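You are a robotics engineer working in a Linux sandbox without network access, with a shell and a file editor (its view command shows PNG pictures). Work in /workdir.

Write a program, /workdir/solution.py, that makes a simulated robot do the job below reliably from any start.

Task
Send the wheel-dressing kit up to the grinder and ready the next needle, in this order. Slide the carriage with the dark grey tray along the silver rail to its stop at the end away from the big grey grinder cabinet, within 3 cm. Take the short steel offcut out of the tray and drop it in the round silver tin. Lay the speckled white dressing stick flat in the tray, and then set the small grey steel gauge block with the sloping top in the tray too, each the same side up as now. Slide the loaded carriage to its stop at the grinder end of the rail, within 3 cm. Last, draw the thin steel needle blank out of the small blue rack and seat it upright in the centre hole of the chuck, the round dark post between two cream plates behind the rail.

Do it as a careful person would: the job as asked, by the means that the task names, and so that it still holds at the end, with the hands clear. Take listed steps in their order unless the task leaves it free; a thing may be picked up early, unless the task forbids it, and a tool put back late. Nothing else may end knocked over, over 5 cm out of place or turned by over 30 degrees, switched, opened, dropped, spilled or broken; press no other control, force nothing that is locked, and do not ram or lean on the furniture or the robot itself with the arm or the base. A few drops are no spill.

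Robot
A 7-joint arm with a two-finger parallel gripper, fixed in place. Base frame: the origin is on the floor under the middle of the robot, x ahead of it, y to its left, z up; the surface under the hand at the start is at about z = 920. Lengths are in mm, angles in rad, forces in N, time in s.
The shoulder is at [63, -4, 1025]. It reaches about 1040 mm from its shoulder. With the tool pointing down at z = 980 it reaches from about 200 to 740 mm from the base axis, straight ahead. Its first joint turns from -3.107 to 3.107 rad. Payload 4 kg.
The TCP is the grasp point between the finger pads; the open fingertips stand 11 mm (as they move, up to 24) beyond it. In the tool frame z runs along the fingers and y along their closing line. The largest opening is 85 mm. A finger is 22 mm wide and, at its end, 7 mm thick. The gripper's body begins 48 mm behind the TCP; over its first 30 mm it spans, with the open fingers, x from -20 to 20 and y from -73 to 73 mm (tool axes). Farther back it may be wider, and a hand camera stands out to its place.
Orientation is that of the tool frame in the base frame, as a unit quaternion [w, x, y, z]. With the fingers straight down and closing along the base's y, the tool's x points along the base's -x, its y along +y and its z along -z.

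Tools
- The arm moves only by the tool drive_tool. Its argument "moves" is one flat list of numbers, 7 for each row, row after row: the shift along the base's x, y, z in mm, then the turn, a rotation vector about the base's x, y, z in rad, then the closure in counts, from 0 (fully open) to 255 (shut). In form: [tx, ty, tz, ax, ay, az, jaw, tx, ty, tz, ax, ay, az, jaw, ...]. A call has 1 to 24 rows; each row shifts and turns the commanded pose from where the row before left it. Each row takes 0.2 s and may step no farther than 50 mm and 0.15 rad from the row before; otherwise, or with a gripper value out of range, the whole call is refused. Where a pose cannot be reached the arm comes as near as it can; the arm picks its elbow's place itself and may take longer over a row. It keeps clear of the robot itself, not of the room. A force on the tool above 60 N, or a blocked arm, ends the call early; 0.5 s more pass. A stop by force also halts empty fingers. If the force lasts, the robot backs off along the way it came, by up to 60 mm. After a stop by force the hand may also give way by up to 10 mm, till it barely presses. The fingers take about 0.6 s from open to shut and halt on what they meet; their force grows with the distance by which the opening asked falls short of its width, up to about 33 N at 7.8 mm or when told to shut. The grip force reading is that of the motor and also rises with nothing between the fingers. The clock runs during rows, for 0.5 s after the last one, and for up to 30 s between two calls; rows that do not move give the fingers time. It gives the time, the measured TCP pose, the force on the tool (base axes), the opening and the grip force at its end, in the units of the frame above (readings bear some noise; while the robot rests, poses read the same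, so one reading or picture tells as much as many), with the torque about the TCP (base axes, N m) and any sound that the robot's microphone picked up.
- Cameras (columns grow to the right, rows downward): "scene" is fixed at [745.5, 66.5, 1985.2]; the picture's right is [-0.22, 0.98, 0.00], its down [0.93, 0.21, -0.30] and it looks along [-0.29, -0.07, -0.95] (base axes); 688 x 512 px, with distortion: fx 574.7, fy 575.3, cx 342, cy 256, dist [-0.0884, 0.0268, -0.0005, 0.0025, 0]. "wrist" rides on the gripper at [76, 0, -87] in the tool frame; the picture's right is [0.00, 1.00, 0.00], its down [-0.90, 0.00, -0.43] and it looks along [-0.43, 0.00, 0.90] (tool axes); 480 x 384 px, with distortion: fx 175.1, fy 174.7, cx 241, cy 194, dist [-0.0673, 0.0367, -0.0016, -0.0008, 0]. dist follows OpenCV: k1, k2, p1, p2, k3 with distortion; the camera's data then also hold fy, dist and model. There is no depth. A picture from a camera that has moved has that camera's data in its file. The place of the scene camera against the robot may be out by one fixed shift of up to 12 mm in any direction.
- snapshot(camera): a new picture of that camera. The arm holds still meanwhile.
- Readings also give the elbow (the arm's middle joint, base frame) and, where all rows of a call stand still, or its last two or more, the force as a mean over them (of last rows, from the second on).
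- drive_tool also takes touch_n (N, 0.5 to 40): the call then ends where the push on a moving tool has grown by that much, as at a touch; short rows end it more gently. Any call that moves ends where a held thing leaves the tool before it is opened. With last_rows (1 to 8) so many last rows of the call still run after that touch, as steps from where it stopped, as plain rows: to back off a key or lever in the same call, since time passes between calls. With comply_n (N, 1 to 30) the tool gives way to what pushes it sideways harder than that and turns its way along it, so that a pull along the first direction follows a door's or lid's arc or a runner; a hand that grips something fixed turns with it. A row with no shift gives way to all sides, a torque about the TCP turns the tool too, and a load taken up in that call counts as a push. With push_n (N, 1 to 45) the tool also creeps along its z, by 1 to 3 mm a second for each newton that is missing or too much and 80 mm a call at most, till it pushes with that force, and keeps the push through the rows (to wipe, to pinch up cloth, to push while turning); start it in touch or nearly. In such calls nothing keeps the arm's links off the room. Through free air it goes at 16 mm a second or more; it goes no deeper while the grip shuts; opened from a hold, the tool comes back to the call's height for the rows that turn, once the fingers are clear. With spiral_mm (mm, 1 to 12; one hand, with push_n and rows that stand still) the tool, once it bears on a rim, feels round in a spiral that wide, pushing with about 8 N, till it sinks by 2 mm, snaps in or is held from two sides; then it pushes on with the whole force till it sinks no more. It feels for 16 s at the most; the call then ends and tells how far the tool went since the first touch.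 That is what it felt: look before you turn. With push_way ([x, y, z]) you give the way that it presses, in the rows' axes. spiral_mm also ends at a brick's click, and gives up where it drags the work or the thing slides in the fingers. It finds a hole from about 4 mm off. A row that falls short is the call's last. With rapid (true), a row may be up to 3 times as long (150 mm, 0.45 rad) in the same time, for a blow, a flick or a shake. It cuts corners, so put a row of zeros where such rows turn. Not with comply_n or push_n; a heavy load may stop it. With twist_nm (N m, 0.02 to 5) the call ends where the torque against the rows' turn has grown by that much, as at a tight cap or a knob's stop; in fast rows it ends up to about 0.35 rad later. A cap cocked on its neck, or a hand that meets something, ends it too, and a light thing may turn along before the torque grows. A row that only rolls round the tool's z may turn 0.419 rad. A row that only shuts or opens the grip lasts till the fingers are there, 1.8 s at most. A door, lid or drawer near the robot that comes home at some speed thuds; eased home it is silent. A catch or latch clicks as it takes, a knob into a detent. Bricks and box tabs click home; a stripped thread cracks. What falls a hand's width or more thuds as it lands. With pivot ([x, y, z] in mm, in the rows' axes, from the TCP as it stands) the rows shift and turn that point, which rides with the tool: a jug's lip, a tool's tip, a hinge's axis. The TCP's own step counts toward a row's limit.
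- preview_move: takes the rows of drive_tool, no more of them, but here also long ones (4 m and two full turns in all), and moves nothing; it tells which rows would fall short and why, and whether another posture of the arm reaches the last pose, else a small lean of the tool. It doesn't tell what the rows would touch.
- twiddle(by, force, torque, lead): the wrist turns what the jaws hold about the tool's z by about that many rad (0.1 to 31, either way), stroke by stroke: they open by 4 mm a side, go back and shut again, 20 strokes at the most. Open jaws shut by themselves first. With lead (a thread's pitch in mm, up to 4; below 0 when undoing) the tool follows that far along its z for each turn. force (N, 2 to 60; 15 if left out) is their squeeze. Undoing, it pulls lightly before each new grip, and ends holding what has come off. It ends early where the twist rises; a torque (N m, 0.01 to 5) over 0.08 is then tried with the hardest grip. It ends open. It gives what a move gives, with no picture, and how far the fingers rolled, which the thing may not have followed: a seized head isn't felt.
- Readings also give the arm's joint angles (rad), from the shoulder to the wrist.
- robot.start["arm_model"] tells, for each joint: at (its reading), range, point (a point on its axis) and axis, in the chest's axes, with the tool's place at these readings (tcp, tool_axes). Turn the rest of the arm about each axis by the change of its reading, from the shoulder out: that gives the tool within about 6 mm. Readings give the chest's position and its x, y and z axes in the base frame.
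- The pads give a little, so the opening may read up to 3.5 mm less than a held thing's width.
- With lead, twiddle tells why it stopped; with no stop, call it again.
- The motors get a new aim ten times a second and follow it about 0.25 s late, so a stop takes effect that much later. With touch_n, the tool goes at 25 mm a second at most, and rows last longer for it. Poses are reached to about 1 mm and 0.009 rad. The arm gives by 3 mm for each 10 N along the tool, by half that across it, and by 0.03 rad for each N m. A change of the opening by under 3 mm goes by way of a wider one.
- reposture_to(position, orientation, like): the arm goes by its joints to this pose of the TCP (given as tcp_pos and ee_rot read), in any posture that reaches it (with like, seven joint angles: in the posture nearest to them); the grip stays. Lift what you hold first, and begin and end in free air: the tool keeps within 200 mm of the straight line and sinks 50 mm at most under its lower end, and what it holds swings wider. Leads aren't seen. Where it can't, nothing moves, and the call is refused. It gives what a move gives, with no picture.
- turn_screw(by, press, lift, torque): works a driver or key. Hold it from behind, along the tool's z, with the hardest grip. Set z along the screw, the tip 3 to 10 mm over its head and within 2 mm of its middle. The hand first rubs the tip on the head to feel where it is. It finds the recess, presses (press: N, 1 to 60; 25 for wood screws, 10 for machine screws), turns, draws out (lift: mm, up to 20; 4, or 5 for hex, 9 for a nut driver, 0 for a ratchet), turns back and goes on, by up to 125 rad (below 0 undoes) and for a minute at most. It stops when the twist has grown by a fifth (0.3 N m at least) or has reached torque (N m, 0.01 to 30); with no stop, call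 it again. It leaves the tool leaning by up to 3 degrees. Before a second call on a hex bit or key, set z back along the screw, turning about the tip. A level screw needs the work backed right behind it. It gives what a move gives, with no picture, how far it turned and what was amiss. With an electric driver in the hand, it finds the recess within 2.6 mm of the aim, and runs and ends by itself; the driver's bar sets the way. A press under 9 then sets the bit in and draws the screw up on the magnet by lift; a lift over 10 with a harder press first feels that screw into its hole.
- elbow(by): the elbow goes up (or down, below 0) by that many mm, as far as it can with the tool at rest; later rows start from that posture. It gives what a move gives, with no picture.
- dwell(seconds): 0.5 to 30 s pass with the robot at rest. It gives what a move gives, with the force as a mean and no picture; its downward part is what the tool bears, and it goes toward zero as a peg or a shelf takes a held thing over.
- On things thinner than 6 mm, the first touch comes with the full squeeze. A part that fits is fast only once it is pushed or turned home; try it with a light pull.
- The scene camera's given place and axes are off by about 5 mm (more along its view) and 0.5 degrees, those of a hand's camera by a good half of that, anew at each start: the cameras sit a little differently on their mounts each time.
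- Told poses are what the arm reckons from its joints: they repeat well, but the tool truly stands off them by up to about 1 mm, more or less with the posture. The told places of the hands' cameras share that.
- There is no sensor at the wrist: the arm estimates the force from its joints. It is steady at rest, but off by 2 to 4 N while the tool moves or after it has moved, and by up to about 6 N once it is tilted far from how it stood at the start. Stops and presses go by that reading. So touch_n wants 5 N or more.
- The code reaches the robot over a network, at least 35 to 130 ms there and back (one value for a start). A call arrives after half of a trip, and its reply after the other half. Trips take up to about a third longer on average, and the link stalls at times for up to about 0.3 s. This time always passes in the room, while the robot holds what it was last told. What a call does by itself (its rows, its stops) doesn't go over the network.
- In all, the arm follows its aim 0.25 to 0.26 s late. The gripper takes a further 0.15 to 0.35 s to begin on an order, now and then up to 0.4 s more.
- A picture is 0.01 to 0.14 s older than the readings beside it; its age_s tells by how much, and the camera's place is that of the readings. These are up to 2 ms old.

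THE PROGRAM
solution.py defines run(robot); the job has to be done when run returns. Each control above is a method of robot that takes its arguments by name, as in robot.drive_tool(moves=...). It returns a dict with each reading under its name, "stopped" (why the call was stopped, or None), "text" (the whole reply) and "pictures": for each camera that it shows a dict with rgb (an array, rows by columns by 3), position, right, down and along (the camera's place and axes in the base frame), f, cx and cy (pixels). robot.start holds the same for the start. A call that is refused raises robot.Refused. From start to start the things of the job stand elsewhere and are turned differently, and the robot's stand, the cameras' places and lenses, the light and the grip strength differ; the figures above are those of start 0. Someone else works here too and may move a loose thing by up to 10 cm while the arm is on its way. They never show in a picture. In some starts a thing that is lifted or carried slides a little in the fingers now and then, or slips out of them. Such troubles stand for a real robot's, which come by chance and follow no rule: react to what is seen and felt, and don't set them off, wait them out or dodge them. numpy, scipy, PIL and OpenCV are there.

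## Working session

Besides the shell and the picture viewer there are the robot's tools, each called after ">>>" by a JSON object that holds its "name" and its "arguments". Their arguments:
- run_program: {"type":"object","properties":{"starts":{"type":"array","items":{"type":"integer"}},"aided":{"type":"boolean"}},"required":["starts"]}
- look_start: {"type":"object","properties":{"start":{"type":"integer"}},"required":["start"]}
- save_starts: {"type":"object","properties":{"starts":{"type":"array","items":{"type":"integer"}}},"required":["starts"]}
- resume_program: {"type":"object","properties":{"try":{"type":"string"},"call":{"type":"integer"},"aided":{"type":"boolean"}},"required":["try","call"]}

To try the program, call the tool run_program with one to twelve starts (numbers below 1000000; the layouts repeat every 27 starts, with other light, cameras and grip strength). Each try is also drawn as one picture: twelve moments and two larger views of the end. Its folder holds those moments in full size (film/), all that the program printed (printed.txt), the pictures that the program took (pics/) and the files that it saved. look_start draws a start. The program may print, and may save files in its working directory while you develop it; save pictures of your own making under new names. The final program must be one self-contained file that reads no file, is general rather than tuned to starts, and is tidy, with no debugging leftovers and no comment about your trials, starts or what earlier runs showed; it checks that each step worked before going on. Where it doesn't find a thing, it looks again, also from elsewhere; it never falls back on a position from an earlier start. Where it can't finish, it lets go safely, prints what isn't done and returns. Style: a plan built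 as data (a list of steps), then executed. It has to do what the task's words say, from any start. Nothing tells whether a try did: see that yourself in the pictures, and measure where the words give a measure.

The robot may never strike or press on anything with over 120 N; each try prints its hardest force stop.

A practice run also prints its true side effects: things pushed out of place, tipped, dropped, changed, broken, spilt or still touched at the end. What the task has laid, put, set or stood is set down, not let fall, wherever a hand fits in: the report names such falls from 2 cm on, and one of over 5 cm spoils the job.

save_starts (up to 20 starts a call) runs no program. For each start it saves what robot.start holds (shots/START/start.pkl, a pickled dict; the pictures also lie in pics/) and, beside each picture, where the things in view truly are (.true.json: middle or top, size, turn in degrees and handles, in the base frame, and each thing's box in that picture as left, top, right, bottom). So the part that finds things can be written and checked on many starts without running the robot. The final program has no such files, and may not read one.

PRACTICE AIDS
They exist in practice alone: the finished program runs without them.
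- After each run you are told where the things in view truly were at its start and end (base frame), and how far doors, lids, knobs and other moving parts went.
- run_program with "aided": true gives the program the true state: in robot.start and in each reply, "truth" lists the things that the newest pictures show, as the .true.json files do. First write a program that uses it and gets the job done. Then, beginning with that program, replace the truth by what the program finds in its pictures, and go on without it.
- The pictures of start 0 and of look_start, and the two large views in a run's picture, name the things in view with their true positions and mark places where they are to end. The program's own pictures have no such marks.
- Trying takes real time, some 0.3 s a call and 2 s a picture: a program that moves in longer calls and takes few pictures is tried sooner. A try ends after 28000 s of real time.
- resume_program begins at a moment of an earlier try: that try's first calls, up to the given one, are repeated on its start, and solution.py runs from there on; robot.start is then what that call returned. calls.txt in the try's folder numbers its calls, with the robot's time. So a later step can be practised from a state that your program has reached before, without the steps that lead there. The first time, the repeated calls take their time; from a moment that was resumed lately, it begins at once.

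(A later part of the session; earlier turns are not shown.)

```bash
cd /workdir && cat src/40_arm.py src/50_job.py
```

```text
# ---------------------------------------------------------------- the arm

class Arm:
    """Moves, grip and pictures, on top of the robot's controls."""

    def __init__(self, robot):
        self.robot = robot
        self.reading = start = robot.start
        self.jaw = 0
        self.held = None
        self.lost_at = None
        self.mount = None
        joints = np.array(start["arm_model"]["point"], float)
        self.shoulder = np.array(start["chest position"]) + at_level(joints[0], joints[1][2])
        self.upper = np.linalg.norm(joints[3] - joints[1])
        self.fore = np.linalg.norm(joints[5] - joints[3])
        self.hand = np.linalg.norm(start["arm_model"]["tcp"] - joints[5])
        self.eye = self.rot.T @ (np.array(start["pictures"]["wrist"]["position"]) - self.pos)

    @property
    def pos(self):
        return np.array(self.reading["tcp_pos"], float)

    @property
    def rot(self):
        return Rotation.from_quat(np.roll(self.reading["ee_rot"], -1)).as_matrix()

    @property
    def width(self):
        return float(self.reading["width"])

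    def bearing(self, pos):
        return np.arctan2(pos[1] - self.shoulder[1], pos[0] - self.shoulder[0])

    def posture(self, pos, rot):
        """The joint angles that give this pose with the elbow up, or None if it is too far or near."""
        wrist = pos - self.hand * rot[:, 2] - self.shoulder
        out = np.hypot(wrist[0], wrist[1])
        cosine = (wrist @ wrist - self.upper ** 2 - self.fore ** 2) / (2 * self.upper * self.fore)
        if abs(cosine) > 1 or out < 90:
            return None
        bend = np.arccos(cosine)
        lift = np.arctan2(out, wrist[2]) - np.arctan2(self.fore * np.sin(bend), self.upper + self.fore * cosine)
        swivel = np.arctan2(wrist[1], wrist[0])
        side = heading(swivel + np.pi / 2)
        forearm = turn(side * (lift + bend)) @ UP
        hinge = unit(np.cross(forearm, rot[:, 2]))
        twist = np.arctan2(np.cross(hinge, side) @ forearm, hinge @ side)
        roll = np.arctan2(rot[:, 0] @ hinge, -rot[:, 1] @ hinge)
        return np.array([swivel, lift, 0.0, bend, twist, np.arccos(forearm @ rot[:, 2]), roll])

    def reaches(self, pos, rot):
        q = self.posture(pos, rot)
        return q is not None and 0.3 < q[3] < 2.45 and q[5] < 1.97 and abs(q[6]) < 2.85

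    def leaned(self, pos, rot):
        """`rot`, with the fingers swung outwards as far as it takes to reach `pos`."""
        axis = heading(self.bearing(pos) - np.pi / 2)
        for lean in np.arange(0, 0.9, 0.04):
            if self.reaches(pos, turn(axis * lean) @ rot):
                return turn(axis * lean) @ rot
        return rot

    def attitude(self, pos, rot):
        """The tool's lean (two numbers) and roll, as seen along the arm."""
        local = turn(-UP * self.bearing(pos)) @ rot @ tool_rot(0).T
        lean = np.cross(UP, local[:, 2]) / np.sinc(np.arccos(min(local[2, 2], 1.0)) / np.pi)
        rest = turn(-lean) @ local
        return np.array([lean[0], lean[1], np.arctan2(rest[1, 0], rest[0, 0])])

    def line(self, start, end, step=40.0):
        """Poses a row apart on a straight line; the wrist rolls the way that its joint allows."""
        first, last = self.attitude(*start), self.attitude(*end)
        count = max(1, int(np.ceil(np.linalg.norm(end[0] - start[0]) / step)))
        while True:
            poses = []
            for part in np.linspace(0, 1, count + 1):
                pos = start[0] + part * (end[0] - start[0])
                lean_x, lean_y, roll = first + part * (last - first)
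                poses.append((pos, turn(UP * self.bearing(pos)) @ turn([lean_x, lean_y, 0]) @ tool_rot(roll)))
            if all(np.linalg.norm(rotvec(b[1] @ a[1].T)) < 0.135 for a, b in zip(poses, poses[1:])):
                return poses
            count += 1 + count // 8

    def path(self, waypoints, step):
        return [pose for start, end in zip(waypoints, waypoints[1:]) for pose in self.line(start, end, step)]

    def drive(self, steps, **options):
        """Run rows (shift and turn); True if something stopped them."""
        for first in range(0, len(steps), 24):
            moves = [float(value) for step in steps[first:first + 24] for value in (*step, self.jaw)]
            self.reading = self.robot.drive_tool(moves=moves, **options)
            self.check_hold()
            if self.reading["stopped"]:
                return True
        return False

    def check_hold(self):
        if self.held and self.width < self.held.width * 0.72:
            name, self.held, self.lost_at = self.held.shape.name, None, self.pos
            raise Setback(f"the {name} slipped out of the fingers")

    def follow(self, *waypoints, step=40.0):
        """Go through the poses on straight lines, in stages: leaning the tool swings the elbow out."""
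        stage = []
        for pose in self.path([(self.pos, self.rot), *waypoints], step)[1:]:
            if stage and pose[1][:, 2] @ self.rot[:, 2] < np.cos(0.36):
                self.go_through(stage)
                stage = []
            stage.append(pose)
        self.go_through(stage + stage[-1:])

    def go_through(self, poses):
        pairs = zip([(self.pos, self.rot)] + poses, poses)
        stopped = self.drive([np.r_[b[0] - a[0], rotvec(b[1] @ a[1].T)] for a, b in pairs])
        if stopped or np.linalg.norm(self.pos - poses[-1][0]) > 8:
            raise Setback("the arm did not get where it was sent")
        self.raise_elbow()

    def shift(self, delta, step=25.0, touch=None):
        """Move without turning; with `touch`, end at a touch. True if it ended early."""
        count = max(1, int(np.ceil(np.linalg.norm(delta) / step)))
        options = {"touch_n": touch} if touch else {}
        return self.drive([np.r_[np.asarray(delta) / count, 0, 0, 0]] * count, **options)

    def lower(self, z, step=5.0, touch=8.0):
        """Go down to the height z; True if something is in the way, felt twice."""
        while self.shift(UP * (z - self.pos[2]), step, touch) and self.pos[2] > z + 1.5:
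            height = self.pos[2]
            self.shift(UP * max(z - height, -6.0), 1.0, touch)
            if height - self.pos[2] < 2:
                break
        return self.pos[2] > z + 1.5

    def open_to(self, width):
        self.held = None
        self.jaw = round(float(np.interp(width, [0, 1, 18, 42, 64.8, WIDE_OPEN], [255, 248, 200, 130, 60, 0])))
        if abs(self.width - width) > 1:
            self.drive([np.zeros(6)] * 3)

    def shut(self):
        self.jaw = 255
        self.drive([np.zeros(6)] * 4)

    def unwind(self, pos, rot):
        """Go by the joints to this pose, with the elbow up."""
        self.reading = self.robot.reposture_to(
            position=pos.tolist(), orientation=np.roll(Rotation.from_matrix(rot).as_quat(), 1).tolist(),
            like=self.posture(pos, rot).tolist())

    def raise_elbow(self):
        wrist = self.pos - self.hand * self.rot[:, 2]
        aside = (np.array(self.reading["elbow"]) - self.shoulder) @ heading(self.bearing(wrist) + np.pi / 2)
        if abs(aside) > 75:
            self.reading = self.robot.elbow(by=300)
            self.check_hold()

    def calibrate(self):
        for opening in KNUCKLE_HOLES:
            if self.mount is None:
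                self.open_to(opening)
                self.mount = calibrate_mount(self.hand_view(), self.pos, self.rot, opening)
        self.open_to(WIDE_OPEN)

    def scene_view(self):
        return View(self.robot.snapshot(camera="scene")["pictures"]["scene"])

    def hand_view(self):
        """A picture from the hand, with the gripper masked out."""
        view = View(self.robot.snapshot(camera="wrist")["pictures"]["wrist"], self.mount)
        for box in hand_boxes(self.width)[0]:
            view.hide(self.pos + lattice(*[spread(*span, 15) for span in box]) @ self.rot.T)
        return view


# ---------------------------------------------------------------- looking, moving and gripping

BENCH_ZONE = Zone((BENCH_EDGE - 7, -50), (-640, 520), BENCH)
RAIL_ZONE = Zone((-40, 35), RAIL_ENDS, RAIL_TOP)
CARDS_ZONE = Zone((-290, -90), (370, 580), BENCH)
STATIONS = (-270, 90, 380)
REST = (-200, 0, BENCH + 240)
HOVER = 45.0
RELEASE = 7.0
NEEDLE_PITCH = 0.45
NEEDLE_OPENING = 18.0
NUDGES = ((0, 0), (0, 0), (1.5, 0), (0, 0), (-1.5, 0), (0, 1.3), (0, -1.3), (3, 0), (-3, 0))

# A thing in the hand: the gripped width, and the tool's pose in the thing's frame.
Hold = namedtuple("Hold", "shape width pos rot")
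Grasp = namedtuple("Grasp", "pos rot opening hold")


class Job:
    """What is known of the bench, and the skills that the steps are made of."""

    def __init__(self, robot):
        self.arm = Arm(robot)
        self.rail = None
        self.scene_rail = None
        self.tray = None
        self.things = {}
        self.taken = {}
        self.bore = None
        self.tip = None
        self.grip = None

    # -- obstacles and travel

    def tray_frame(self):
        return Frame(self.rail.to_base([TRAY_X, self.tray, TRAY_FLOOR]), self.rail.yaw)

    def tray_zone(self):
        x, y = TRAY_INNER
        return Zone((TRAY_X - x, TRAY_X + x), (self.tray - y, self.tray + y), TRAY_FLOOR)

    def tray_walls(self):
        (x, y), (far_x, far_y), frame = TRAY_INNER, TRAY_OUTER, self.tray_frame()
        return [Column(frame, xs, ys, TRAY_RIM) for side in (-1, 1) for xs, ys in
                (((side * x, side * far_x), (-far_y, far_y)), ((-far_x, far_x), (side * y, side * far_y)))]

    def move_tray(self, place):
        """Note the tray's new place; its load rides along."""
        for thing in self.things.values():
            if thing.origin[2] > TRAY_FLOOR - 1:
                thing.origin = thing.origin + self.rail.axes[:, 1] * (place - self.tray)
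        self.tray = place

    def machine(self):
        columns = [Column(self.rail, *part) for part in (
            ((CHAIN_X, -31), (-450, 330), BENCH + 22),  # cable chain
            ((-31, 31), RAIL_ENDS, RAIL_TOP),           # rail
            ((-42, 42), (310, 460), BENCH + 62),        # end block and motor
            ((58, 143), (-66, 66), PLATE_TOP),          # chuck and plates
            ((60, 205), (90, 330), BENCH + 110),        # index wheel
            ((62, 190), (-285, -95), BENCH + 290),      # stack of pallets
            ((0, 400), (455, 900), BENCH + 400),        # housing
            ((-400, 400), (-1200, -680), BENCH + 900))]  # grinder
        if self.tray is not None:
            x, y = TRAY_OUTER
            columns += self.tray_walls() + [Column(self.tray_frame(), (-x, x), (-y, y), TRAY_FLOOR)]
        return columns

    def obstacles(self, floor=BENCH, without=None):
        """Everything that stands higher than `floor`."""
        columns = self.machine() + [thing.column() for thing in self.things.values() if thing.shape is not without]
        if RACK in self.things and NEEDLE not in self.taken:
            top = BENCH + RACK.height + NEEDLE.length - RACK_DEPTH
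            columns.append(Column(self.things[RACK], (RACK_HOLES[0], RACK_HOLES[-1]), (0, 0), top, 6))
        return [column for column in columns if column.top > floor + 1]

    def room(self, poses, enough):
        """How far the hand and its load keep from everything on the way through the poses, up to `enough`."""
        arm, hold, columns = self.arm, self.arm.held, self.obstacles()
        body = hand_points(arm.width)
        if hold:
            body = np.vstack([body, (Thing(hold.shape, np.zeros(3), 0).points() - hold.pos) @ hold.rot])
        return min(clearance(pos + body @ rot.T, columns, enough) for pos, rot in arm.path(poses, 18))

    def clear_way(self, poses, margin):
        return all(self.arm.reaches(*pose) for pose in self.arm.path(poses, 18)) and self.room(poses, margin) >= margin

    def travel(self, pos, rot, height=TRAVEL_Z):
        """Go to a pose: straight if that is short and clear, else up, across and down, around tall things."""
        arm = self.arm
        step = 25.0 if arm.held else 40.0
        if np.linalg.norm((pos - arm.pos)[:2]) < 130 and self.clear_way([(arm.pos, arm.rot), (pos, rot)], 14):
            return arm.follow((pos, rot), step=step)

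        def raised(place, attitude, farthest=np.inf):
            x, y, z = self.rail.to_local(place)
            place = self.rail.to_base([min(x, farthest), y, max(z, height)])
            return place, arm.leaned(place, attitude)

        up, over = raised(arm.pos, arm.rot), raised(pos, rot)
        leave, enter = raised(arm.pos, arm.rot, -110), raised(pos, rot, -110)
        ways = [up, over], [up, enter, over], [up, leave, over], [up, leave, enter, over]
        way = max(ways, key=lambda poses: self.room(poses, 30) - len(poses))
        arm.follow(*(way if arm.pos[2] < height - 3 else way[1:]), step=step)
        if pos[2] < height or np.linalg.norm(pos - arm.pos) > 3:
            arm.follow((pos, rot), step=step)

    def carry(self, pos, rot):
        """Bring the held thing over a place, as low as the way allows and squarely across the tray's side."""
        arm, rail = self.arm, self.rail
        ends = [(arm.pos, arm.rot), (pos, rot)]
        outer, inner = sorted(ends, key=lambda pose: rail.to_local(pose[0])[0])
        ways = [ends]
        if rail.to_local(outer[0])[0] < -60 < rail.to_local(inner[0])[0]:
            gates = [rail.to_base([-105, rail.to_local(inner[0])[1] + y, 0]) for y in (0, 60, -60, 120)]
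            ways = [[ends[0], (gate, inner[1]), ends[1]] for gate in gates] + ways
        for z in spread(TRAY_RIM + 19 + arm.held.pos[2], TRAVEL_Z, 12):
            for way in ways:
                poses = [(at_level(p, z), r) for p, r in way]
                if RACK in self.things and self.clear_way(poses, 14):
                    return arm.follow(*poses, step=25)
        self.travel(at_level(pos, TRAY_RIM + 19 + arm.held.pos[2]), rot)

    def back_off(self):
        """After a setback: loosen an idle grip and rise."""
        arm = self.arm
        if not arm.held and arm.jaw == 255:
            arm.open_to(arm.width + 10)
        if arm.pos[2] < TRAVEL_Z - HOVER:
            arm.shift(UP * HOVER)

    def put_back(self):
        """Return the held thing to where it was taken."""
        arm = self.arm
        pos, rot = self.taken[arm.held.shape]
        self.travel(pos + UP * HOVER, rot)
        arm.lower(pos[2], 2.0)
        arm.open_to(arm.width + RELEASE)
        arm.shift(UP * 2 * HOVER, 15)

    # -- looking

    def corrected(self, view):
        """The fixed camera's picture, its place corrected by what the hand's camera saw of the rail."""
        view.pos = self.rail.to_base(self.scene_rail.to_local(view.pos))
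        view.axes = self.rail.axes @ self.scene_rail.axes.T @ view.axes
        return view

    def look_down(self, point, z=TRAVEL_Z, rot=None):
        """Bring the hand's camera over a point, or as near as there is room, and take a picture."""
        arm = self.arm
        if rot is None:
            roll = np.clip(arm.attitude(arm.pos, arm.rot)[2], -1.2, 1.2)
            rot = tool_rot(arm.bearing(point) + roll, -0.06)
        for _ in range(3):
            pos = at_level(point - rot @ arm.eye, z)
            rot = arm.leaned(pos, rot)
        if clearance(pos + hand_points(arm.width) @ rot.T, self.obstacles()) < 16:
            if z < TRAVEL_Z:
                return self.look_down(point, z + 15, rot)
            return self.look_down(point + unit(self.rail.to_base(REST) - pos) * 15, z, rot)
        self.travel(pos, rot)
        return arm.hand_view()

    def station_view(self, y):
        return self.look_down(self.rail.to_base([-130, y, 0]), BENCH + 245, tool_rot(self.rail.yaw + np.pi / 2, 0.2))

    def chuck_views(self):
        for x, y in ((10, 90), (-50, 50), (35, 130)):
            yield self.look_down(self.rail.to_base([x, y, 0]), BENCH + 240, tool_rot(self.rail.yaw + 2.0, 0.2))

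    def find(self, view, zone, shape, doubt=0.0, blind=0):
        if shape is OFFCUT:
            return find_rod(view, self.rail, zone, shape, self.obstacles(zone.floor, shape), 0.38 - 0.4 * doubt)
        return find_thing(view, self.rail, zone, shape, 0.6 - doubt, blind)

    def still_there(self, view, thing, blind=1):
        seen = self.find(view, zone_around(self.rail, thing.origin, 12), thing.shape, 0.24, blind)
        return seen is not None and thing.agrees(seen)

    def spot(self, view):
        """The things that a picture shows on the bench."""
        found = {}
        for shape in (RACK, TIN, STICK, BLOCK, CARDS):
            if shape not in self.taken:
                thing = self.find(view, CARDS_ZONE if shape is CARDS else BENCH_ZONE, shape)
                if thing:
                    found[shape] = thing
                    view.hide(thing.points(30, 1))
        return found

    def search(self, view, shape, doubt=0.0):
        """Look for a thing on the bench, in the tray and on the rail; note what else is on the bench."""
        found = self.spot(view)
        if view.pos[2] < BENCH + 450:
            self.things.update(found)
        if shape in found:
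            return found[shape]
        for other in self.things.values():
            if other.shape is not shape and other.shape in self.taken:
                view.hide(other.points(30, 1))
        zones = [self.tray_zone() if shape is OFFCUT else BENCH_ZONE]
        if shape in self.taken:
            zones = [self.tray_zone(), BENCH_ZONE, RAIL_ZONE]
        things = [self.find(view, zone, shape, doubt) for zone in zones]
        return max(filter(None, things), key=lambda thing: thing.score, default=None)

    def sweep(self):
        """Pictures along the whole bench, outwards from where something was lost, or from the hand."""
        arm, rail = self.arm, self.rail
        here = rail.to_local(arm.pos if arm.lost_at is None else arm.lost_at)[1]
        for x, ys in ((-130, range(-420, 421, 140)), (-60, range(-350, 351, 140))):
            for y in sorted(ys, key=lambda y: abs(y - here - 30)):
                yield self.look_down(rail.to_base([x, y, 0]), rot=tool_rot(rail.yaw + np.pi / 2, 0.05))

    def guesses(self, shape):
        """Places where a thing may be, the likeliest first."""
        if shape in self.things:
            yield self.things[shape].origin
        overview = [] if shape is OFFCUT else [self.corrected(self.arm.scene_view())]
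        for view in chain(overview, self.sweep()):
            thing = self.search(view, shape, 0.1)
            if thing:
                yield thing.origin

    def locate(self, shape):
        """Find a thing and measure it from straight above."""
        for guess in self.guesses(shape):
            for aside in ([0, 0, 0], [-45, 25, 0], [35, -35, 0], [0, 0, 0]):
                view = self.look_down(guess + aside, BENCH + 130 if shape is OFFCUT else TRAVEL_Z)
                thing = self.search(view, shape)
                if thing:
                    self.things[shape], guess = thing, thing.origin
                    if np.linalg.norm((guess - view.pos)[:2]) < 70:
                        return thing
        self.things.pop(shape, None)
        raise Setback(f"the {shape.name} is nowhere to be seen")

    def locate_tray(self, way):
        """Measure where the tray is, from above the end that is pushed to send it that way."""
        rot = tool_rot(self.rail.yaw + way * np.pi / 2)
        for x in (-45, -15, -75):
            view = self.look_down(self.rail.to_base([x, self.tray - way * 80, 0]), rot=rot)
            expected, seen = self.tray, find_tray(view, self.rail)
            if seen is not None and abs(seen - expected) < 30:
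                return self.move_tray(seen)
            if seen is None:
                seen = find_tray(self.corrected(self.arm.scene_view()), self.rail)
            if seen is not None:
                self.move_tray(seen)
        raise Setback("the tray cannot be made out")

    # -- gripping and setting down

    def grasp_options(self, thing):
        """Ways to take a thing, as (cost, yaw, gripped width, offset, pitch, cant, opening)."""
        shape = thing.shape
        ways = [(0, shape.width, shape.length)] + [(np.pi / 2, shape.length, shape.width)] * (shape.length < 65)
        parts, pitches, cants = np.linspace(-0.24, 0.24, 7), np.linspace(-0.6, 0.6, 9), np.linspace(-0.24, 0.24, 5)
        for (yaw, width, length), flip, part, pitch, cant, spare in product(
                ways, (0, np.pi), parts, pitches, [0] if shape is OFFCUT else cants, (18, 10)):
            roll = wrap(thing.yaw + yaw + flip - self.arm.bearing(thing.origin))
            cost = 3 * yaw + 12 * abs(part) + 5 * abs(pitch) + 30 * abs(cant) + (18 - spare) / 5 + 0.2 * abs(roll)
            yield cost, yaw + flip, width, part * length, pitch, cant, width + spare

    def plan_grasp(self, thing):
        """The plainest grasp that the arm reaches and that keeps the hand clear of the rest."""
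        others = nearby(thing.origin, self.obstacles(thing.origin[2], thing.shape))
        best, lowest = None, np.inf
        for cost, yaw, width, offset, pitch, cant, opening in sorted(self.grasp_options(thing)):
            if cost >= lowest:
                break
            rot, tip = tool_rot(yaw, pitch, cant), finger_reach(width)
            rise = 2.5 + FINGER_HALF * abs(np.sin(pitch)) + (opening / 2 + FINGER_THICK) * abs(np.sin(cant))
            pad = heading(yaw) * offset + UP * (rise - 7 * rot[2, 2])
            pos, rot = thing.to_base(pad - (tip - 7) * rot[:, 2]), thing.axes @ rot
            if not (self.arm.reaches(pos, rot) and self.arm.reaches(pos + UP * HOVER, rot)):
                continue
            hand = pos + hand_points(opening) @ rot.T
            gap = clearance(hand, others, 14)
            cost += (14 - gap) ** 2 / 8
            if gap > 1 and cost < lowest and clearance(hand, [thing.column()], 2) > 1:
                level = tool_rot(yaw, pitch)
                hold = Hold(thing.shape, width, pad - (tip - 7) * level[:, 2], level)
                best, lowest = Grasp(pos, rot, opening, hold), cost
        if best is None:
            raise Setback(f"the hand does not fit around the {thing.shape.name}")
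        return best

    def pick(self, shape):
        """Find a thing, look once more from just above it, and take it."""
        arm, thing, before = self.arm, self.locate(shape), None
        for _ in range(4):
            grasp = self.plan_grasp(thing)
            arm.open_to(grasp.opening)
            self.travel(grasp.pos + UP * HOVER, grasp.rot)
            if self.still_there(arm.hand_view(), thing) or (before and thing.agrees(before)):
                break
            before, thing = thing, self.locate(shape)
        else:
            raise Setback(f"the {shape.name} does not stay put")
        if shape is OFFCUT:
            growth = (finger_reach(grasp.hold.width) - finger_reach(grasp.opening)) * -grasp.rot[2, 2]
            contact = grasp.pos[2] - 2.5 - growth
            arm.lower(contact + 8) or arm.lower(contact - 8, 1.0, 6)
            if abs(arm.pos[2] - contact) > 3.5:
                raise Setback(f"the fingers did not come down beside the {shape.name}")
            arm.shift(UP * (max(growth, 0) + 0.6))
        elif arm.lower(grasp.pos[2]) and arm.pos[2] > grasp.pos[2] + 4:
            raise Setback(f"the fingers met something beside the {shape.name}")
        self.close_on(grasp.hold)
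        arm.shift(UP * 20, 10)

    def close_on(self, hold):
        self.arm.shut()
        if not max(hold.width - 5, 0.4) < self.arm.width < hold.width + 3:
            raise Setback(f"the fingers did not close on the {hold.shape.name}")
        self.arm.held = hold._replace(width=self.arm.width)
        self.things.pop(hold.shape, None)
        self.taken[hold.shape] = self.arm.pos, self.arm.rot

    def plan_place(self, wish):
        """A place in the tray for the held thing, near `wish`, with room for it and for the hand."""
        hold, tray = self.arm.held, self.tray_frame()
        others = nearby(tray.origin, self.obstacles(TRAY_FLOOR))
        hand = hand_points(hold.width + RELEASE)
        spots = product(np.arange(-27, 28, 3), np.arange(-90, 91, 6), np.arange(4) * np.pi / 2)
        best, lowest = None, np.inf
        for cost, x, y, yaw in sorted((np.hypot(x - wish[0], y - wish[1]) / 20, x, y, yaw) for x, y, yaw in spots):
            if cost >= lowest:
                break
            thing = Thing(hold.shape, tray.to_base([x, y, 0]), tray.yaw + yaw)
            pos, rot = thing.to_base(hold.pos), thing.axes @ hold.rot
            room = min(self.margin_in_tray(thing), clearance(thing.points(), others, 14))
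            cost += (14 - room) ** 2 / 10 + 0.1 * np.linalg.norm(
                self.arm.attitude(pos, rot) - self.arm.attitude(self.arm.pos, self.arm.rot))
            if room < 3 or cost >= lowest or not all(self.arm.reaches(pos + UP * z, rot) for z in (0, HOVER)):
                continue
            gap = clearance(pos + hand @ rot.T, others, 8)
            cost += (8 - gap) ** 2 / 8
            if gap > 1 and cost < lowest:
                best, lowest = thing, cost
        if best is None:
            raise Setback(f"there is no room in the tray for the {hold.shape.name}")
        return best

    def margin_in_tray(self, thing):
        return (TRAY_INNER - abs(self.tray_frame().to_local(thing.points())[:, :2])).min()

    def set_down(self, thing):
        """Lower the held thing until it bears at that place, and let go."""
        arm, hold = self.arm, self.arm.held
        pos, rot = thing.to_base(hold.pos), thing.axes @ hold.rot
        self.carry(pos, rot)
        arm.lower(pos[2] + 10) or arm.lower(pos[2] - 6, 1.5, 7)
        self.things[thing.shape] = thing
        arm.open_to(arm.width + RELEASE)
        arm.shift(UP * HOVER, 15)
```

```bash
cd /workdir && cat src/60_steps.py
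```

```text
# ---------------------------------------------------------------- the steps

def views_along(arm, band):
    """Pictures from the hand, high beside the rail."""
    for y in (160, 240, 80, 0):
        pos = band.to_base([-55, y, BENCH + 250])
        arm.follow((pos, arm.leaned(pos, tool_rot(band.yaw + 2.0, 0.2))))
        yield arm.hand_view()


def find_machine(arm):
    """Calibrate the hand's camera and find the rail's frame roughly; also gives the fixed camera's picture."""
    arm.raise_elbow()
    for y in (np.clip(arm.pos[1], -110, 250), 260, -110):
        pos = np.array([380.0, y, BENCH + 270])
        arm.shift(pos - arm.pos, 40)
        arm.unwind(pos, tool_rot(np.pi / 2))
        arm.calibrate()
        overview = arm.scene_view()
        band = find_rail(overview)
        if band and arm.mount is not None:
            for view in chain([overview], views_along(arm, band)):
                rail = find_chuck(view, band)
                if rail:
                    return rail, overview
    raise Setback("the rail and the chuck cannot be made out")


def survey(job):
    """Measure the machine from near, and find the loose things."""
    rail, overview = find_machine(job.arm)
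    job.rail = job.scene_rail = rail
    views = [job.station_view(y) for y in STATIONS]
    rail = refine_rail(views, rail)
    if rail is None:
        raise Setback("the rail cannot be made out from near")
    bores = (find_bore(view, rail.to_base([CHUCK_X, 0, CHUCK_TOP]), 35) for view in job.chuck_views())
    job.bore = next((bore for bore in bores if bore is not None), None)
    if job.bore is None:
        raise Setback("the chuck cannot be made out from near")
    job.rail = Frame(rail.to_base([0, rail.to_local(job.bore)[1], 0]), rail.yaw)
    overview = job.corrected(overview)
    trays = [tray for tray in (find_tray(view, job.rail) for view in views[:2] + [overview]) if tray is not None]
    if not trays:
        raise Setback("the tray cannot be made out")
    job.tray = np.median(trays)
    sightings = sorted((thing for view in views for thing in job.spot(view).values()), key=lambda thing: thing.score)
    job.things = {**job.spot(overview), **{thing.shape: thing for thing in sightings}}


def surveyed(job):
    return job.rail is not None and job.tray is not None


def slide_carriage(job, way):
    """Push the tray's end with the shut fingers until the carriage is felt to stop."""
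    arm, rail = job.arm, job.rail
    job.locate_tray(way)
    ahead = rail.axes[:, 1] * way
    behind = TRAY_OUTER[1] + FINGER_HALF
    start = rail.to_base([TRAY_X - 33, job.tray - way * (behind + 14), TRAY_RIM - 13 + finger_reach(0)])
    arm.shut()
    job.travel(start + UP * 25, tool_rot(rail.yaw + way * np.pi / 2))
    if arm.lower(start[2]):
        raise Setback("the fingers met something behind the tray")

    def room():
        return way * (STOPS[way] - rail.to_local(arm.pos)[1]) - behind

    arm.shift(ahead * max(room() - 12, 1), 45, touch=22)
    for _ in range(6):
        before = arm.pos
        if arm.shift(ahead * 45, 2, touch=18) and (arm.pos - before) @ ahead < 3:
            break
        if room() > 60:
            arm.shift(ahead * (room() - 12), 45, touch=22)
    job.move_tray(STOPS[way] - way * room())
    arm.shift(-ahead * 12)
    arm.shift(UP * HOVER)


def carriage_at_stop(job, way):
    job.locate_tray(way)
    return abs(job.tray - STOPS[way]) < 22


def kit_at_stop(job, way):
    if not carriage_at_stop(job, way):
        return False
    unseen = [STICK, BLOCK]
    for x, y in ((-30, 30), (10, 0), (-70, 0), (-20, -30)):
        view = job.look_down(job.tray_frame().to_base([x, y, 0]), rot=tool_rot(job.rail.yaw + 0.9, 0.1))
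        unseen = [shape for shape in unseen if not job.find(view, job.tray_zone(), shape, 0.15, 1)]
        if not unseen:
            return True
    return False


def scrap_offcut(job):
    arm = job.arm
    tin = job.locate(TIN)
    if not arm.held:
        if OFFCUT in job.taken and offcut_in_tin(job):
            return
        job.things.setdefault(OFFCUT, Thing(OFFCUT, job.tray_frame().origin, 0))
        job.pick(OFFCUT)
    for _ in range(4):
        pos = tin.origin + UP * (finger_reach(0) + 14)
        rots = [tool_rot(arm.bearing(pos) + roll) for roll in np.linspace(-2.6, 2.6, 21)]
        hand, others = hand_points(18), job.obstacles(without=TIN)
        rot = max(rots, key=lambda r: clearance(pos + hand @ r.T, others, 25) - np.linalg.norm(rotvec(r @ arm.rot.T)))
        job.carry(pos, rot)
        if job.still_there(arm.hand_view(), tin, 2):
            break
        tin = job.locate(TIN)
    else:
        raise Setback("the tin does not stay put")
    if arm.lower(pos[2], touch=6) and arm.pos[2] > pos[2] + 22:
        raise Setback("the hand met the tin")
    arm.open_to(arm.width + RELEASE)
    arm.shift(UP * 65, 20)


def offcut_in_tin(job):
    floor = job.things[TIN].origin + UP * 4.5
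    for aside in ([0, 0, 0], [-40, 0, 0], [20, 35, 0], [20, -35, 0]):
        view = job.look_down(floor + aside, BENCH + 165)
        rod = find_rod(view, job.rail, zone_around(job.rail, floor, 34), OFFCUT, [], 0.38)
        if rod and np.linalg.norm(rod.origin - floor) < (33 if rod.score > 0.5 else 23):
            return True
    return False


def load_tray(job, shape, wish):
    if not job.arm.held:
        job.pick(shape)
    job.set_down(job.plan_place(wish))


def lies_in_tray(job, shape, _wish=None):
    thing = job.locate(shape)
    return thing.origin[2] > TRAY_FLOOR - 1 and job.margin_in_tray(thing) > 2


def locate_needle(job):
    """The needle in the rack: the mouth of its hole, its own place there and its way up; or None."""
    for side in (55, 85):
        rack = job.locate(RACK)
        rot = tool_rot(job.arm.bearing(rack.origin) + 1.5)
        views = [job.look_down(rack.origin + [x, side, 0], TRAVEL_Z - 10, rot) for x in (-75, 0, 75)]
        *needle, score = find_upright(views, rack.to_base(lattice(RACK_HOLES, [0], [RACK.height])))
        if score > 0.33:
            return needle
    return None


def close_on_needle(job, grip, tip):
    """Shut the fingers, and note where they hold the needle and where it ends, in the tool's frame."""
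    arm = job.arm
    job.grip, job.tip = ([grip, tip] - arm.pos) @ arm.rot
    out, _, down = job.tip - job.grip
    rot = tool_rot(0, np.arctan2(out, down) - np.pi / 2)
    job.close_on(Hold(NEEDLE, NEEDLE.width, [NEEDLE.length / 2, 0, 0] - rot @ job.tip, rot))


def draw_needle(job, mouth, place, axis):
    """Take the needle with a leaning hand, so that the camera sees its lower end, and draw it out."""
    arm = job.arm
    rots = [tool_rot(arm.bearing(mouth) + roll, NEEDLE_PITCH) for roll in np.arange(2.7, 0, -0.3)]
    rot = max(rots, key=lambda r: arm.reaches(place + UP * 33, r))
    across = rot[:, 1]
    axis = unit(axis - across * (axis @ across))
    place = place - across * ((place - mouth) @ across)
    grip = place + axis * 33
    pos = grip - 5 * rot[:, 2]
    arm.open_to(30)
    job.travel(pos + UP * 80, rot)
    if not job.still_there(arm.hand_view(), job.things[RACK]):
        raise Setback("the rack has moved")
    if arm.lower(pos[2] + 8):
        raise Setback("the fingers met something at the rack")
    arm.follow((pos, rot), step=8)
    close_on_needle(job, grip, place - axis * RACK_DEPTH)
    arm.shift(axis * (RACK_DEPTH + 10), 8)


def locate_fallen_needle(job):
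    """Look along the bench for thin lines, and at each from several sides, until one proves to be the needle."""
    chain_links, *hidden = job.machine()
    for view in job.sweep():
        for _ in range(3):
            parts = [find_rod(view, job.rail, zone, NEEDLE_PART, [c for c in hidden if c.top > zone.floor + 1], 0.55)
                     for zone in (BENCH_ZONE, RAIL_ZONE)]
            part = max(filter(None, parts), key=lambda thing: thing.score, default=None)
            if part is None:
                break
            rot = tool_rot(job.arm.bearing(part.origin) + wrap(part.yaw - job.arm.bearing(part.origin), np.pi))
            sides = [job.look_down(part.to_base([0, y, 0]), BENCH + 160, rot) for y in (-55, 0, 55)]
            rod = fit_needle([view] + sides, part)
            if rod.score > 0.45:
                return rod
            hidden.append(part.column())
    raise Setback("the needle is nowhere to be seen")


def needle_grasps(rod, pitches, butts, cants, bites):
    """Ways to take a lying needle with the fingers' corners, as (cost, position, attitude, grip, tip)."""
    for end, pitch, butt, cant, bite in product((-1, 1), pitches, butts, cants, bites):
        way = end * rod.way
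        across = turn(way * cant) @ unit(np.cross(UP, way))
        axes = np.stack([way, across, np.cross(way, across)], 1)
        rot = axes @ tool_rot(0, pitch - np.pi / 2)
        grip = rod.middle - way * (NEEDLE.length / 2 - butt)
        pos = grip - bite * axes[:, 2] - rot @ [-FINGER_HALF, 0, finger_reach(0)]
        cost = 2 * np.arccos(-rot[2, 2]) + 4 * abs(pitch - pitches[0]) + abs(butt - butts[0]) / 20
        yield cost + 4 * abs(cant) + 10 / bite, pos, rot, grip, rod.middle + way * NEEDLE.length / 2


def best_needle_grasp(job, options, sink):
    """The best of these grasps, or None if the hand would sink deeper than that into something in all."""
    others, best, lowest = job.obstacles(), None, np.inf
    for cost, pos, rot, grip, tip in sorted(options, key=lambda option: option[0]):
        if cost >= lowest:
            break
        hand = pos + hand_points(NEEDLE_OPENING) @ rot.T
        if hand[:, 2].min() < BENCH - 1 or not all(job.arm.reaches(pos + UP * z, rot) for z in (0, 2 * HOVER)):
            continue
        cost += (12 - clearance(hand + UP * 8, others, 12)) ** 2 / 12
        if cost < lowest and min(clearance(hand + UP * z, others, 2) for z in (sink, HOVER / 2, HOVER)) > 1:
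            best, lowest = (pos, rot, grip, tip), cost
    return best


def working_grasp(job, rod):
    """A grasp near one end of a needle that lies flat, with the other end in the camera's view; or None."""
    return best_needle_grasp(job, needle_grasps(rod, (0.7, 0.85), (35, 25, 15), [0], [NEEDLE.width / 2]), -6)


def any_grasp(job, rod):
    options = needle_grasps(rod, (1.15, 1.0, 0.8), (60, 45, 75, 30, 90, 14, 106), spread(-0.5, 0.5, 0.25), (1.5, 4, 7))
    return best_needle_grasp(job, options, 5)


def flat_needle(middle, way):
    return Rod(at_level(middle, BENCH + NEEDLE.width / 2), unit(at_level(way, 0)), 1.0)


def lift_needle(job, pos, rot, grip, tip):
    arm = job.arm
    arm.open_to(NEEDLE_OPENING)
    job.travel(pos + UP * HOVER, rot)
    arm.lower(pos[2] + 8) or arm.lower(pos[2] - 6, 1.0, 6)
    if arm.pos[2] > pos[2] + 6:
        raise Setback("the fingers met something beside the needle")
    close_on_needle(job, grip, tip)
    arm.shift(UP * HOVER, 8)


def free_place(job):
    """A place for the held needle on the open bench, where it can be taken with a working grasp."""
    arm, hold, others = job.arm, job.arm.held, job.obstacles()

    def cost(place):
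        pos, rot = place.to_base(hold.pos), place.axes @ hold.rot
        turning = np.linalg.norm(arm.attitude(pos, rot) - arm.attitude(arm.pos, arm.rot))
        fit = arm.reaches(pos, rot) and working_grasp(job, flat_needle(place.origin, heading(place.yaw)))
        return not fit, np.linalg.norm(pos - arm.pos) / 20 + turning - clearance(place.points(30), others, 70)

    return min((Thing(NEEDLE, job.rail.to_base([-160, y, BENCH]), job.rail.yaw + side * np.pi / 2)
                for y in range(-300, 251, 25) for side in (-1, 1)), key=cost)


def pick_fallen_needle(job):
    """Take the needle with a working grasp; where it lies awkwardly, lay it on the open bench first."""
    for _ in range(3):
        rod = locate_fallen_needle(job)
        if rod.middle[2] < BENCH + 7:
            rod = flat_needle(rod.middle, rod.way)
            grasp = working_grasp(job, rod)
            if grasp:
                return lift_needle(job, *grasp)
        grasp = any_grasp(job, rod)
        if grasp is None:
            raise Setback("the hand does not fit around the needle")
        lift_needle(job, *grasp)
        job.set_down(free_place(job))
        job.arm.lost_at = job.things.pop(NEEDLE).origin
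    raise Setback("the needle does not come to lie flat and free")


def take_needle(job):
    """Get the needle into the hand: from the rack, or from where it has fallen."""
    standing = locate_needle(job)
    if standing:
        draw_needle(job, *standing)
    elif NEEDLE in job.taken:
        pick_fallen_needle(job)
    else:
        raise Setback("no needle is to be seen in the rack")


def hang_needle(job, yaws, target):
    """A pose in which the held needle hangs plumb; `target` tells where its end goes for a tool's attitude."""
    arm, (out, _, down) = job.arm, job.tip - job.grip
    for yaw in yaws:
        rot = tool_rot(yaw, np.arctan2(out, down))
        pos = target(rot) - rot @ job.tip
        if arm.reaches(pos, rot) and arm.reaches(pos - UP * 60, rot):
            return pos, rot
    raise Setback("the arm cannot hold the needle plumb there")


def sight_tip(job, length_known):
    """Measure where the held needle ends, with the bright rail behind it."""
    arm, known, backdrop = job.arm, job.tip, job.rail.to_base([0, -20, RAIL_TOP])
    for slid in (0, 15, 35, -12):
        job.tip = known + unit(known - job.grip) * slid
        pos, rot = hang_needle(job, job.rail.yaw + np.arange(1.95, 2.9, 0.15),
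                               lambda r: extend_to(backdrop, backdrop + r @ (job.tip - arm.eye), RAIL_TOP + 42))
        job.travel(pos, rot, pos[2])
        view, tip = arm.hand_view(), arm.pos + arm.rot @ job.tip
        seen = find_tip(view, job.rail, tip)
        if seen is not None:
            sight = seen - view.pos
            if length_known or np.linalg.norm(seen - tip) < 3:
                seen = view.at_height(seen, tip[2])
            else:
                seen = view.pos + sight * np.linalg.norm((tip - view.pos)[:2]) / np.linalg.norm(sight[:2])
            job.tip = arm.rot.T @ (seen - arm.pos)
            return
    job.tip = known
    raise Setback("the end of the needle cannot be made out")


def aim_needle(job, nudge):
    """Bring the needle's end just over the chuck's hole, or by `nudge` beside it."""
    arm = job.arm
    for aside in ([0, 0, 20], [0, 14, 20], [8, -8, 35]):
        pos, rot = hang_needle(job, arm.bearing(job.bore) + np.arange(2.7, 1.1, -0.25), lambda _: job.bore + aside)
        arm.follow((at_level(arm.pos, pos[2]), arm.leaned(at_level(arm.pos, pos[2]), arm.rot)), (pos, rot), step=20)
        bore = find_bore(arm.hand_view(), job.bore, 10)
        if bore is not None:
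            break
    else:
        raise Setback("the chuck's hole cannot be made out")
    job.bore = bore
    for _ in range(3):
        miss = bore + job.rail.axes @ [*nudge, 8] - (arm.pos + arm.rot @ job.tip)
        if np.linalg.norm(miss * [1, 1, 0.2]) < 0.4:
            break
        arm.shift(miss, 4)


def insert_needle(job):
    """Lower the needle into the hole; where it meets the chuck's face, that tells its length better."""
    arm = job.arm
    for number, nudge in enumerate(NUDGES):
        if number % 3 == 0:
            sight_tip(job, length_known=number > 0)
        aim_needle(job, nudge)
        arm.lower(arm.pos[2] - 20, 1.0, 6) or arm.lower(arm.pos[2] - 36, 2.0, 7)
        tip = arm.pos + arm.rot @ job.tip
        if tip[2] < CHUCK_TOP - 18:
            return
        job.tip = arm.rot.T @ (extend_to(arm.pos + arm.rot @ arm.eye, tip, CHUCK_TOP) - arm.pos)
        arm.shift(UP * 20, 6)
    raise Setback("the needle does not go into the chuck")


def seat_needle(job):
    arm = job.arm
    if not arm.held:
        if NEEDLE in job.taken and needle_seated(job):
            return
        take_needle(job)
    try:
        insert_needle(job)
        arm.held = None
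    finally:
        if not arm.held:
            arm.open_to(25)
            arm.shift(UP * 75 - heading(arm.bearing(arm.pos)) * 35, 15)


def needle_seated(job):
    return find_upright(list(job.chuck_views()), [job.bore])[3] > 0.33


def withdraw(job):
    job.travel(job.rail.to_base(REST), job.arm.rot)


def hands_clear(job):
    return job.arm.held is None and job.arm.pos[2] > TRAVEL_Z


# ---------------------------------------------------------------- the plan

Step = namedtuple("Step", "text act check args", defaults=[()])

PLAN = [
    Step("look over the bench", survey, surveyed),
    Step("slide the carriage to its stop away from the grinder", slide_carriage, carriage_at_stop, (AWAY,)),
    Step("drop the offcut in the tin", scrap_offcut, offcut_in_tin),
    Step("lay the dressing stick in the tray", load_tray, lies_in_tray, (STICK, (-21, 24))),
    Step("set the gauge block in the tray", load_tray, lies_in_tray, (BLOCK, (18, -66))),
    Step("slide the carriage to its stop at the grinder", slide_carriage, kit_at_stop, (TO_GRINDER,)),
    Step("seat the needle in the chuck", seat_needle, needle_seated),
    Step("take the hand away", withdraw, hands_clear),
]
ATTEMPTS = 8


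def attempt(job, step):
    for number in range(ATTEMPTS):
        try:
            if number:
                job.back_off()
            step.act(job, *step.args)
            if step.check(job, *step.args):
                return True
            print(f"{step.text}: the check failed")
        except (Setback, job.arm.robot.Refused) as trouble:
            print(f"{step.text}: {trouble}")
    return False


def give_up(job):
    try:
        job.back_off()
        if job.arm.held:
            job.put_back()
        if job.rail:
            withdraw(job)
    except (Setback, job.arm.robot.Refused) as trouble:
        print(f"While letting go: {trouble}")


def run(robot):
    job = Job(robot)
    for number, step in enumerate(PLAN):
        if not attempt(job, step):
            give_up(job)
            print("Not done: " + "; ".join(left.text for left in PLAN[number:]))
            return
        print(f"Done: {step.text}")
```

```bash
cd /workdir && cat t12.py && cat dv.py && cat dev_drop2.py src/dev_drop2.py 2>/dev/null; ls; ls src; cat build.py; cat ed.py
```

```text
from dv import *
import glob,sys,lib
from multiprocessing import Pool
GROW=[4]
_cc=lib.column_corners
lib.column_corners=lambda c,lo,hi,g:_cc(c,lo,hi,GROW[0])
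def work(a):
    r,f=a; d=load(f); j=job_of(d); j.taken={NEEDLE:1}; v=d['view']; c=np.array(END[r]); out=[]
    for zn,zone in (('B',BENCH_ZONE),('T',j.tray_zone()),('R',RAIL_ZONE._replace(xs=(-58,35)))):
        for vn,g,cols in (('m0',0,j.obstacles(zone.floor)),('m-3',-3,j.obstacles(zone.floor))):
            GROW[0]=g; t=find_rod(v,j.rail,zone,OFFCUT,cols,0.25)
            if t: out.append((vn,zn,np.linalg.norm(v.project(t.origin+UP*2.5)-v.project(c))<5,float(t.score),r,f,t))
    return out
END={'43':[458,49,922],'44':[486,159,923],'47':[506,184,923],'48':[584,122,987]}
if __name__=='__main__':
    A=[]
    for r in END:
        seen=set()
        for f in sorted(glob.glob('runs/020_start%s/v*.pkl'%r)):
            d=pickle.load(open(f,'rb')); key=tuple((np.array(d['pic']['position'])/40).round())
            if d['cam']=='wrist' and 44<int(f[-7:-4])<(130 if r>'45' else 82) and key not in seen: seen.add(key); A.append((r,f))
    R=sum(Pool(2).map(work,A),[]); print(len(A))
    for vn in ('m0','m-3'):
        for r in END: print(vn,r,'true',sorted([round(x[3],2) for x in R if x[0]==vn and x[2] and x[4]==r])[::-1])
        for zn in 'BTR': print(vn,zn,'false',sorted([round(x[3],2) for x in R if x[0]==vn and not x[2] and x[1]==zn])[::-1][:22])
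    F=sorted([x for x in R if x[0]=='m0' and not x[2]],key=lambda x:-x[3])[:18]
    sheet([crop(load(x[5])['view'],x[6],'%s %s %.2f'%(x[4],x[1],x[3])) for x in F],9)
import pickle,cv2,numpy as np
from lib import *
np.set_printoptions(precision=2,suppress=True,linewidth=200)
def load(f):
    d=pickle.load(open(f,'rb')); pic=dict(d['pic']); pic['rgb']=cv2.imdecode(pic['rgb'],1)
    v=View(pic,d['mount'] if d['cam']=='wrist' else None)
    if d['cam']=='wrist':
        for box in hand_boxes(d['width'])[0]:
            v.hide(d['pos']+lattice(*[spread(*s,15) for s in box])@d['rot'].T)
    d['view']=v
    if d['rail'] is not None: d['rail']=Frame(*d['rail'])
    return d
NAMES = {RACK:'blue needle rack',TIN:'scrap tin',STICK:'white dressing stick',BLOCK:'angle gauge block',CARDS:'banded card pack'}
def job_of(d):
    j=Job.__new__(Job); j.rail=d['rail']; j.tray=d['tray']; j.things={}
    for sh,n in NAMES.items():
        t=d['T'].get(n)
        if t: j.things[sh]=Thing(sh,at_level(t['centre'],BENCH if t['centre'][2]<980 else TRAY_FLOOR),np.radians(t['yaw']+(90 if sh is BLOCK else 0)))
    return j
def crop(v,t,txt,r=50,k=1.5):
    im=cv2.cvtColor((255*(v.rgb/255)**0.7).astype(np.uint8),cv2.COLOR_RGB2BGR)
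    for e in (-1,1): cv2.circle(im,tuple(int(a) for a in v.project(t.to_base([e*t.shape.length/2,0,t.shape.face]))),4,(0,0,255),1)
    im=cv2.resize(cv2.getRectSubPix(im,(2*r,2*r),tuple(float(a) for a in v.project(t.origin))),None,fx=k,fy=k)
    cv2.putText(im,txt,(2,11),0,0.4,(0,255,255),1); return im
def sheet(ims,cols,out='v/m.png'):
    if not ims: ims=[np.zeros((20,20,3),np.uint8)]
    while len(ims)%cols: ims.append(np.zeros_like(ims[0]))
    cv2.imwrite(out,np.vstack([np.hstack(ims[i:i+cols]) for i in range(0,len(ims),cols)]))
class _R: pass
def arm_of(d,start=0):
    r=_R(); r.start=pickle.load(open('shots/%d/start.pkl'%start,'rb')); a=Arm(r)
    a.reading=dict(r.start,tcp_pos=d['pos'],ee_rot=np.roll(Rotation.from_matrix(d['rot']).as_quat(),1),width=d['width']); return a
PLAN = PLAN[:5] + PLAN[7:]
ATTEMPTS = 3
_drive = Arm.drive; _once = []
def _drive2(s, steps, **k):
    if s.held and s.held.shape not in _once and np.linalg.norm(np.sum(steps, 0)[:2]) > 60:
        _once.append(s.held.shape); rng = np.random.default_rng(len(_once) + int(s.robot.start['pictures']['wrist']['f'] * 100))
        n = rng.integers(1, min(len(steps) - 3, 19)); steps = steps[:n + 5]
        jaw = round(float(np.interp(s.width + 6, [0, 1, 18, 42, 64.8, WIDE_OPEN], [255, 248, 200, 130, 60, 0])))
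        s.reading = s.robot.drive_tool(moves=[float(v) for i, st in enumerate(steps[:24]) for v in (*st, 255 if i < n else jaw)])
        print('DROP', s.held.shape.name, s.pos); s.shut()
    return _drive(s, steps, **k)
Arm.drive = _drive2
_att = attempt
def attempt(job, step):
    if not _att(job, step): print('FAILED', step.text); job.back_off()
    return True
base_x.py
build.py
ctx.sh
dev_drop.py
dev_drop2.py
dev_log.py
dev_needle.py
dev_truth.py
dv.py
e1.py
ed.py
geo.py
holes.py
holes2.py
kin.py
lg.sh
lib.py
mont.py
o1.txt
o2.txt
pics
runs
sh.py
shots
slips.py
solution.py
src
start0
t1.py
t10.py
t11.py
t12.py
t2.py
t3.py
t4.py
t5.py
t6.py
t7.py
t8.py
t9.py
tab.py
tri.py
v
zoom.py
00_head.py
10_geometry.py
20_camera.py
30_find.py
40_arm.py
50_job.py
60_steps.py
import glob,sys
s=''.join(open(f).read() for f in sorted(glob.glob('src/*.py'))).rstrip()+'\n'
open('lib.py','w').write(s)
for extra in sys.argv[1:]: s+='\n\n'+open(extra).read()
open('solution.py','w').write(s)
def sub(f,a,b):
    f='/workdir/src/'+f; s=open(f).read(); assert s.count(a)==1,(f,a,s.count(a)); open(f,'w').write(s.replace(a,b))
def between(f,a,b,new):
    f='/workdir/src/'+f; s=open(f).read(); i=s.index(a); j=s.index(b,i); open(f,'w').write(s[:i]+new+s[j:])
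```

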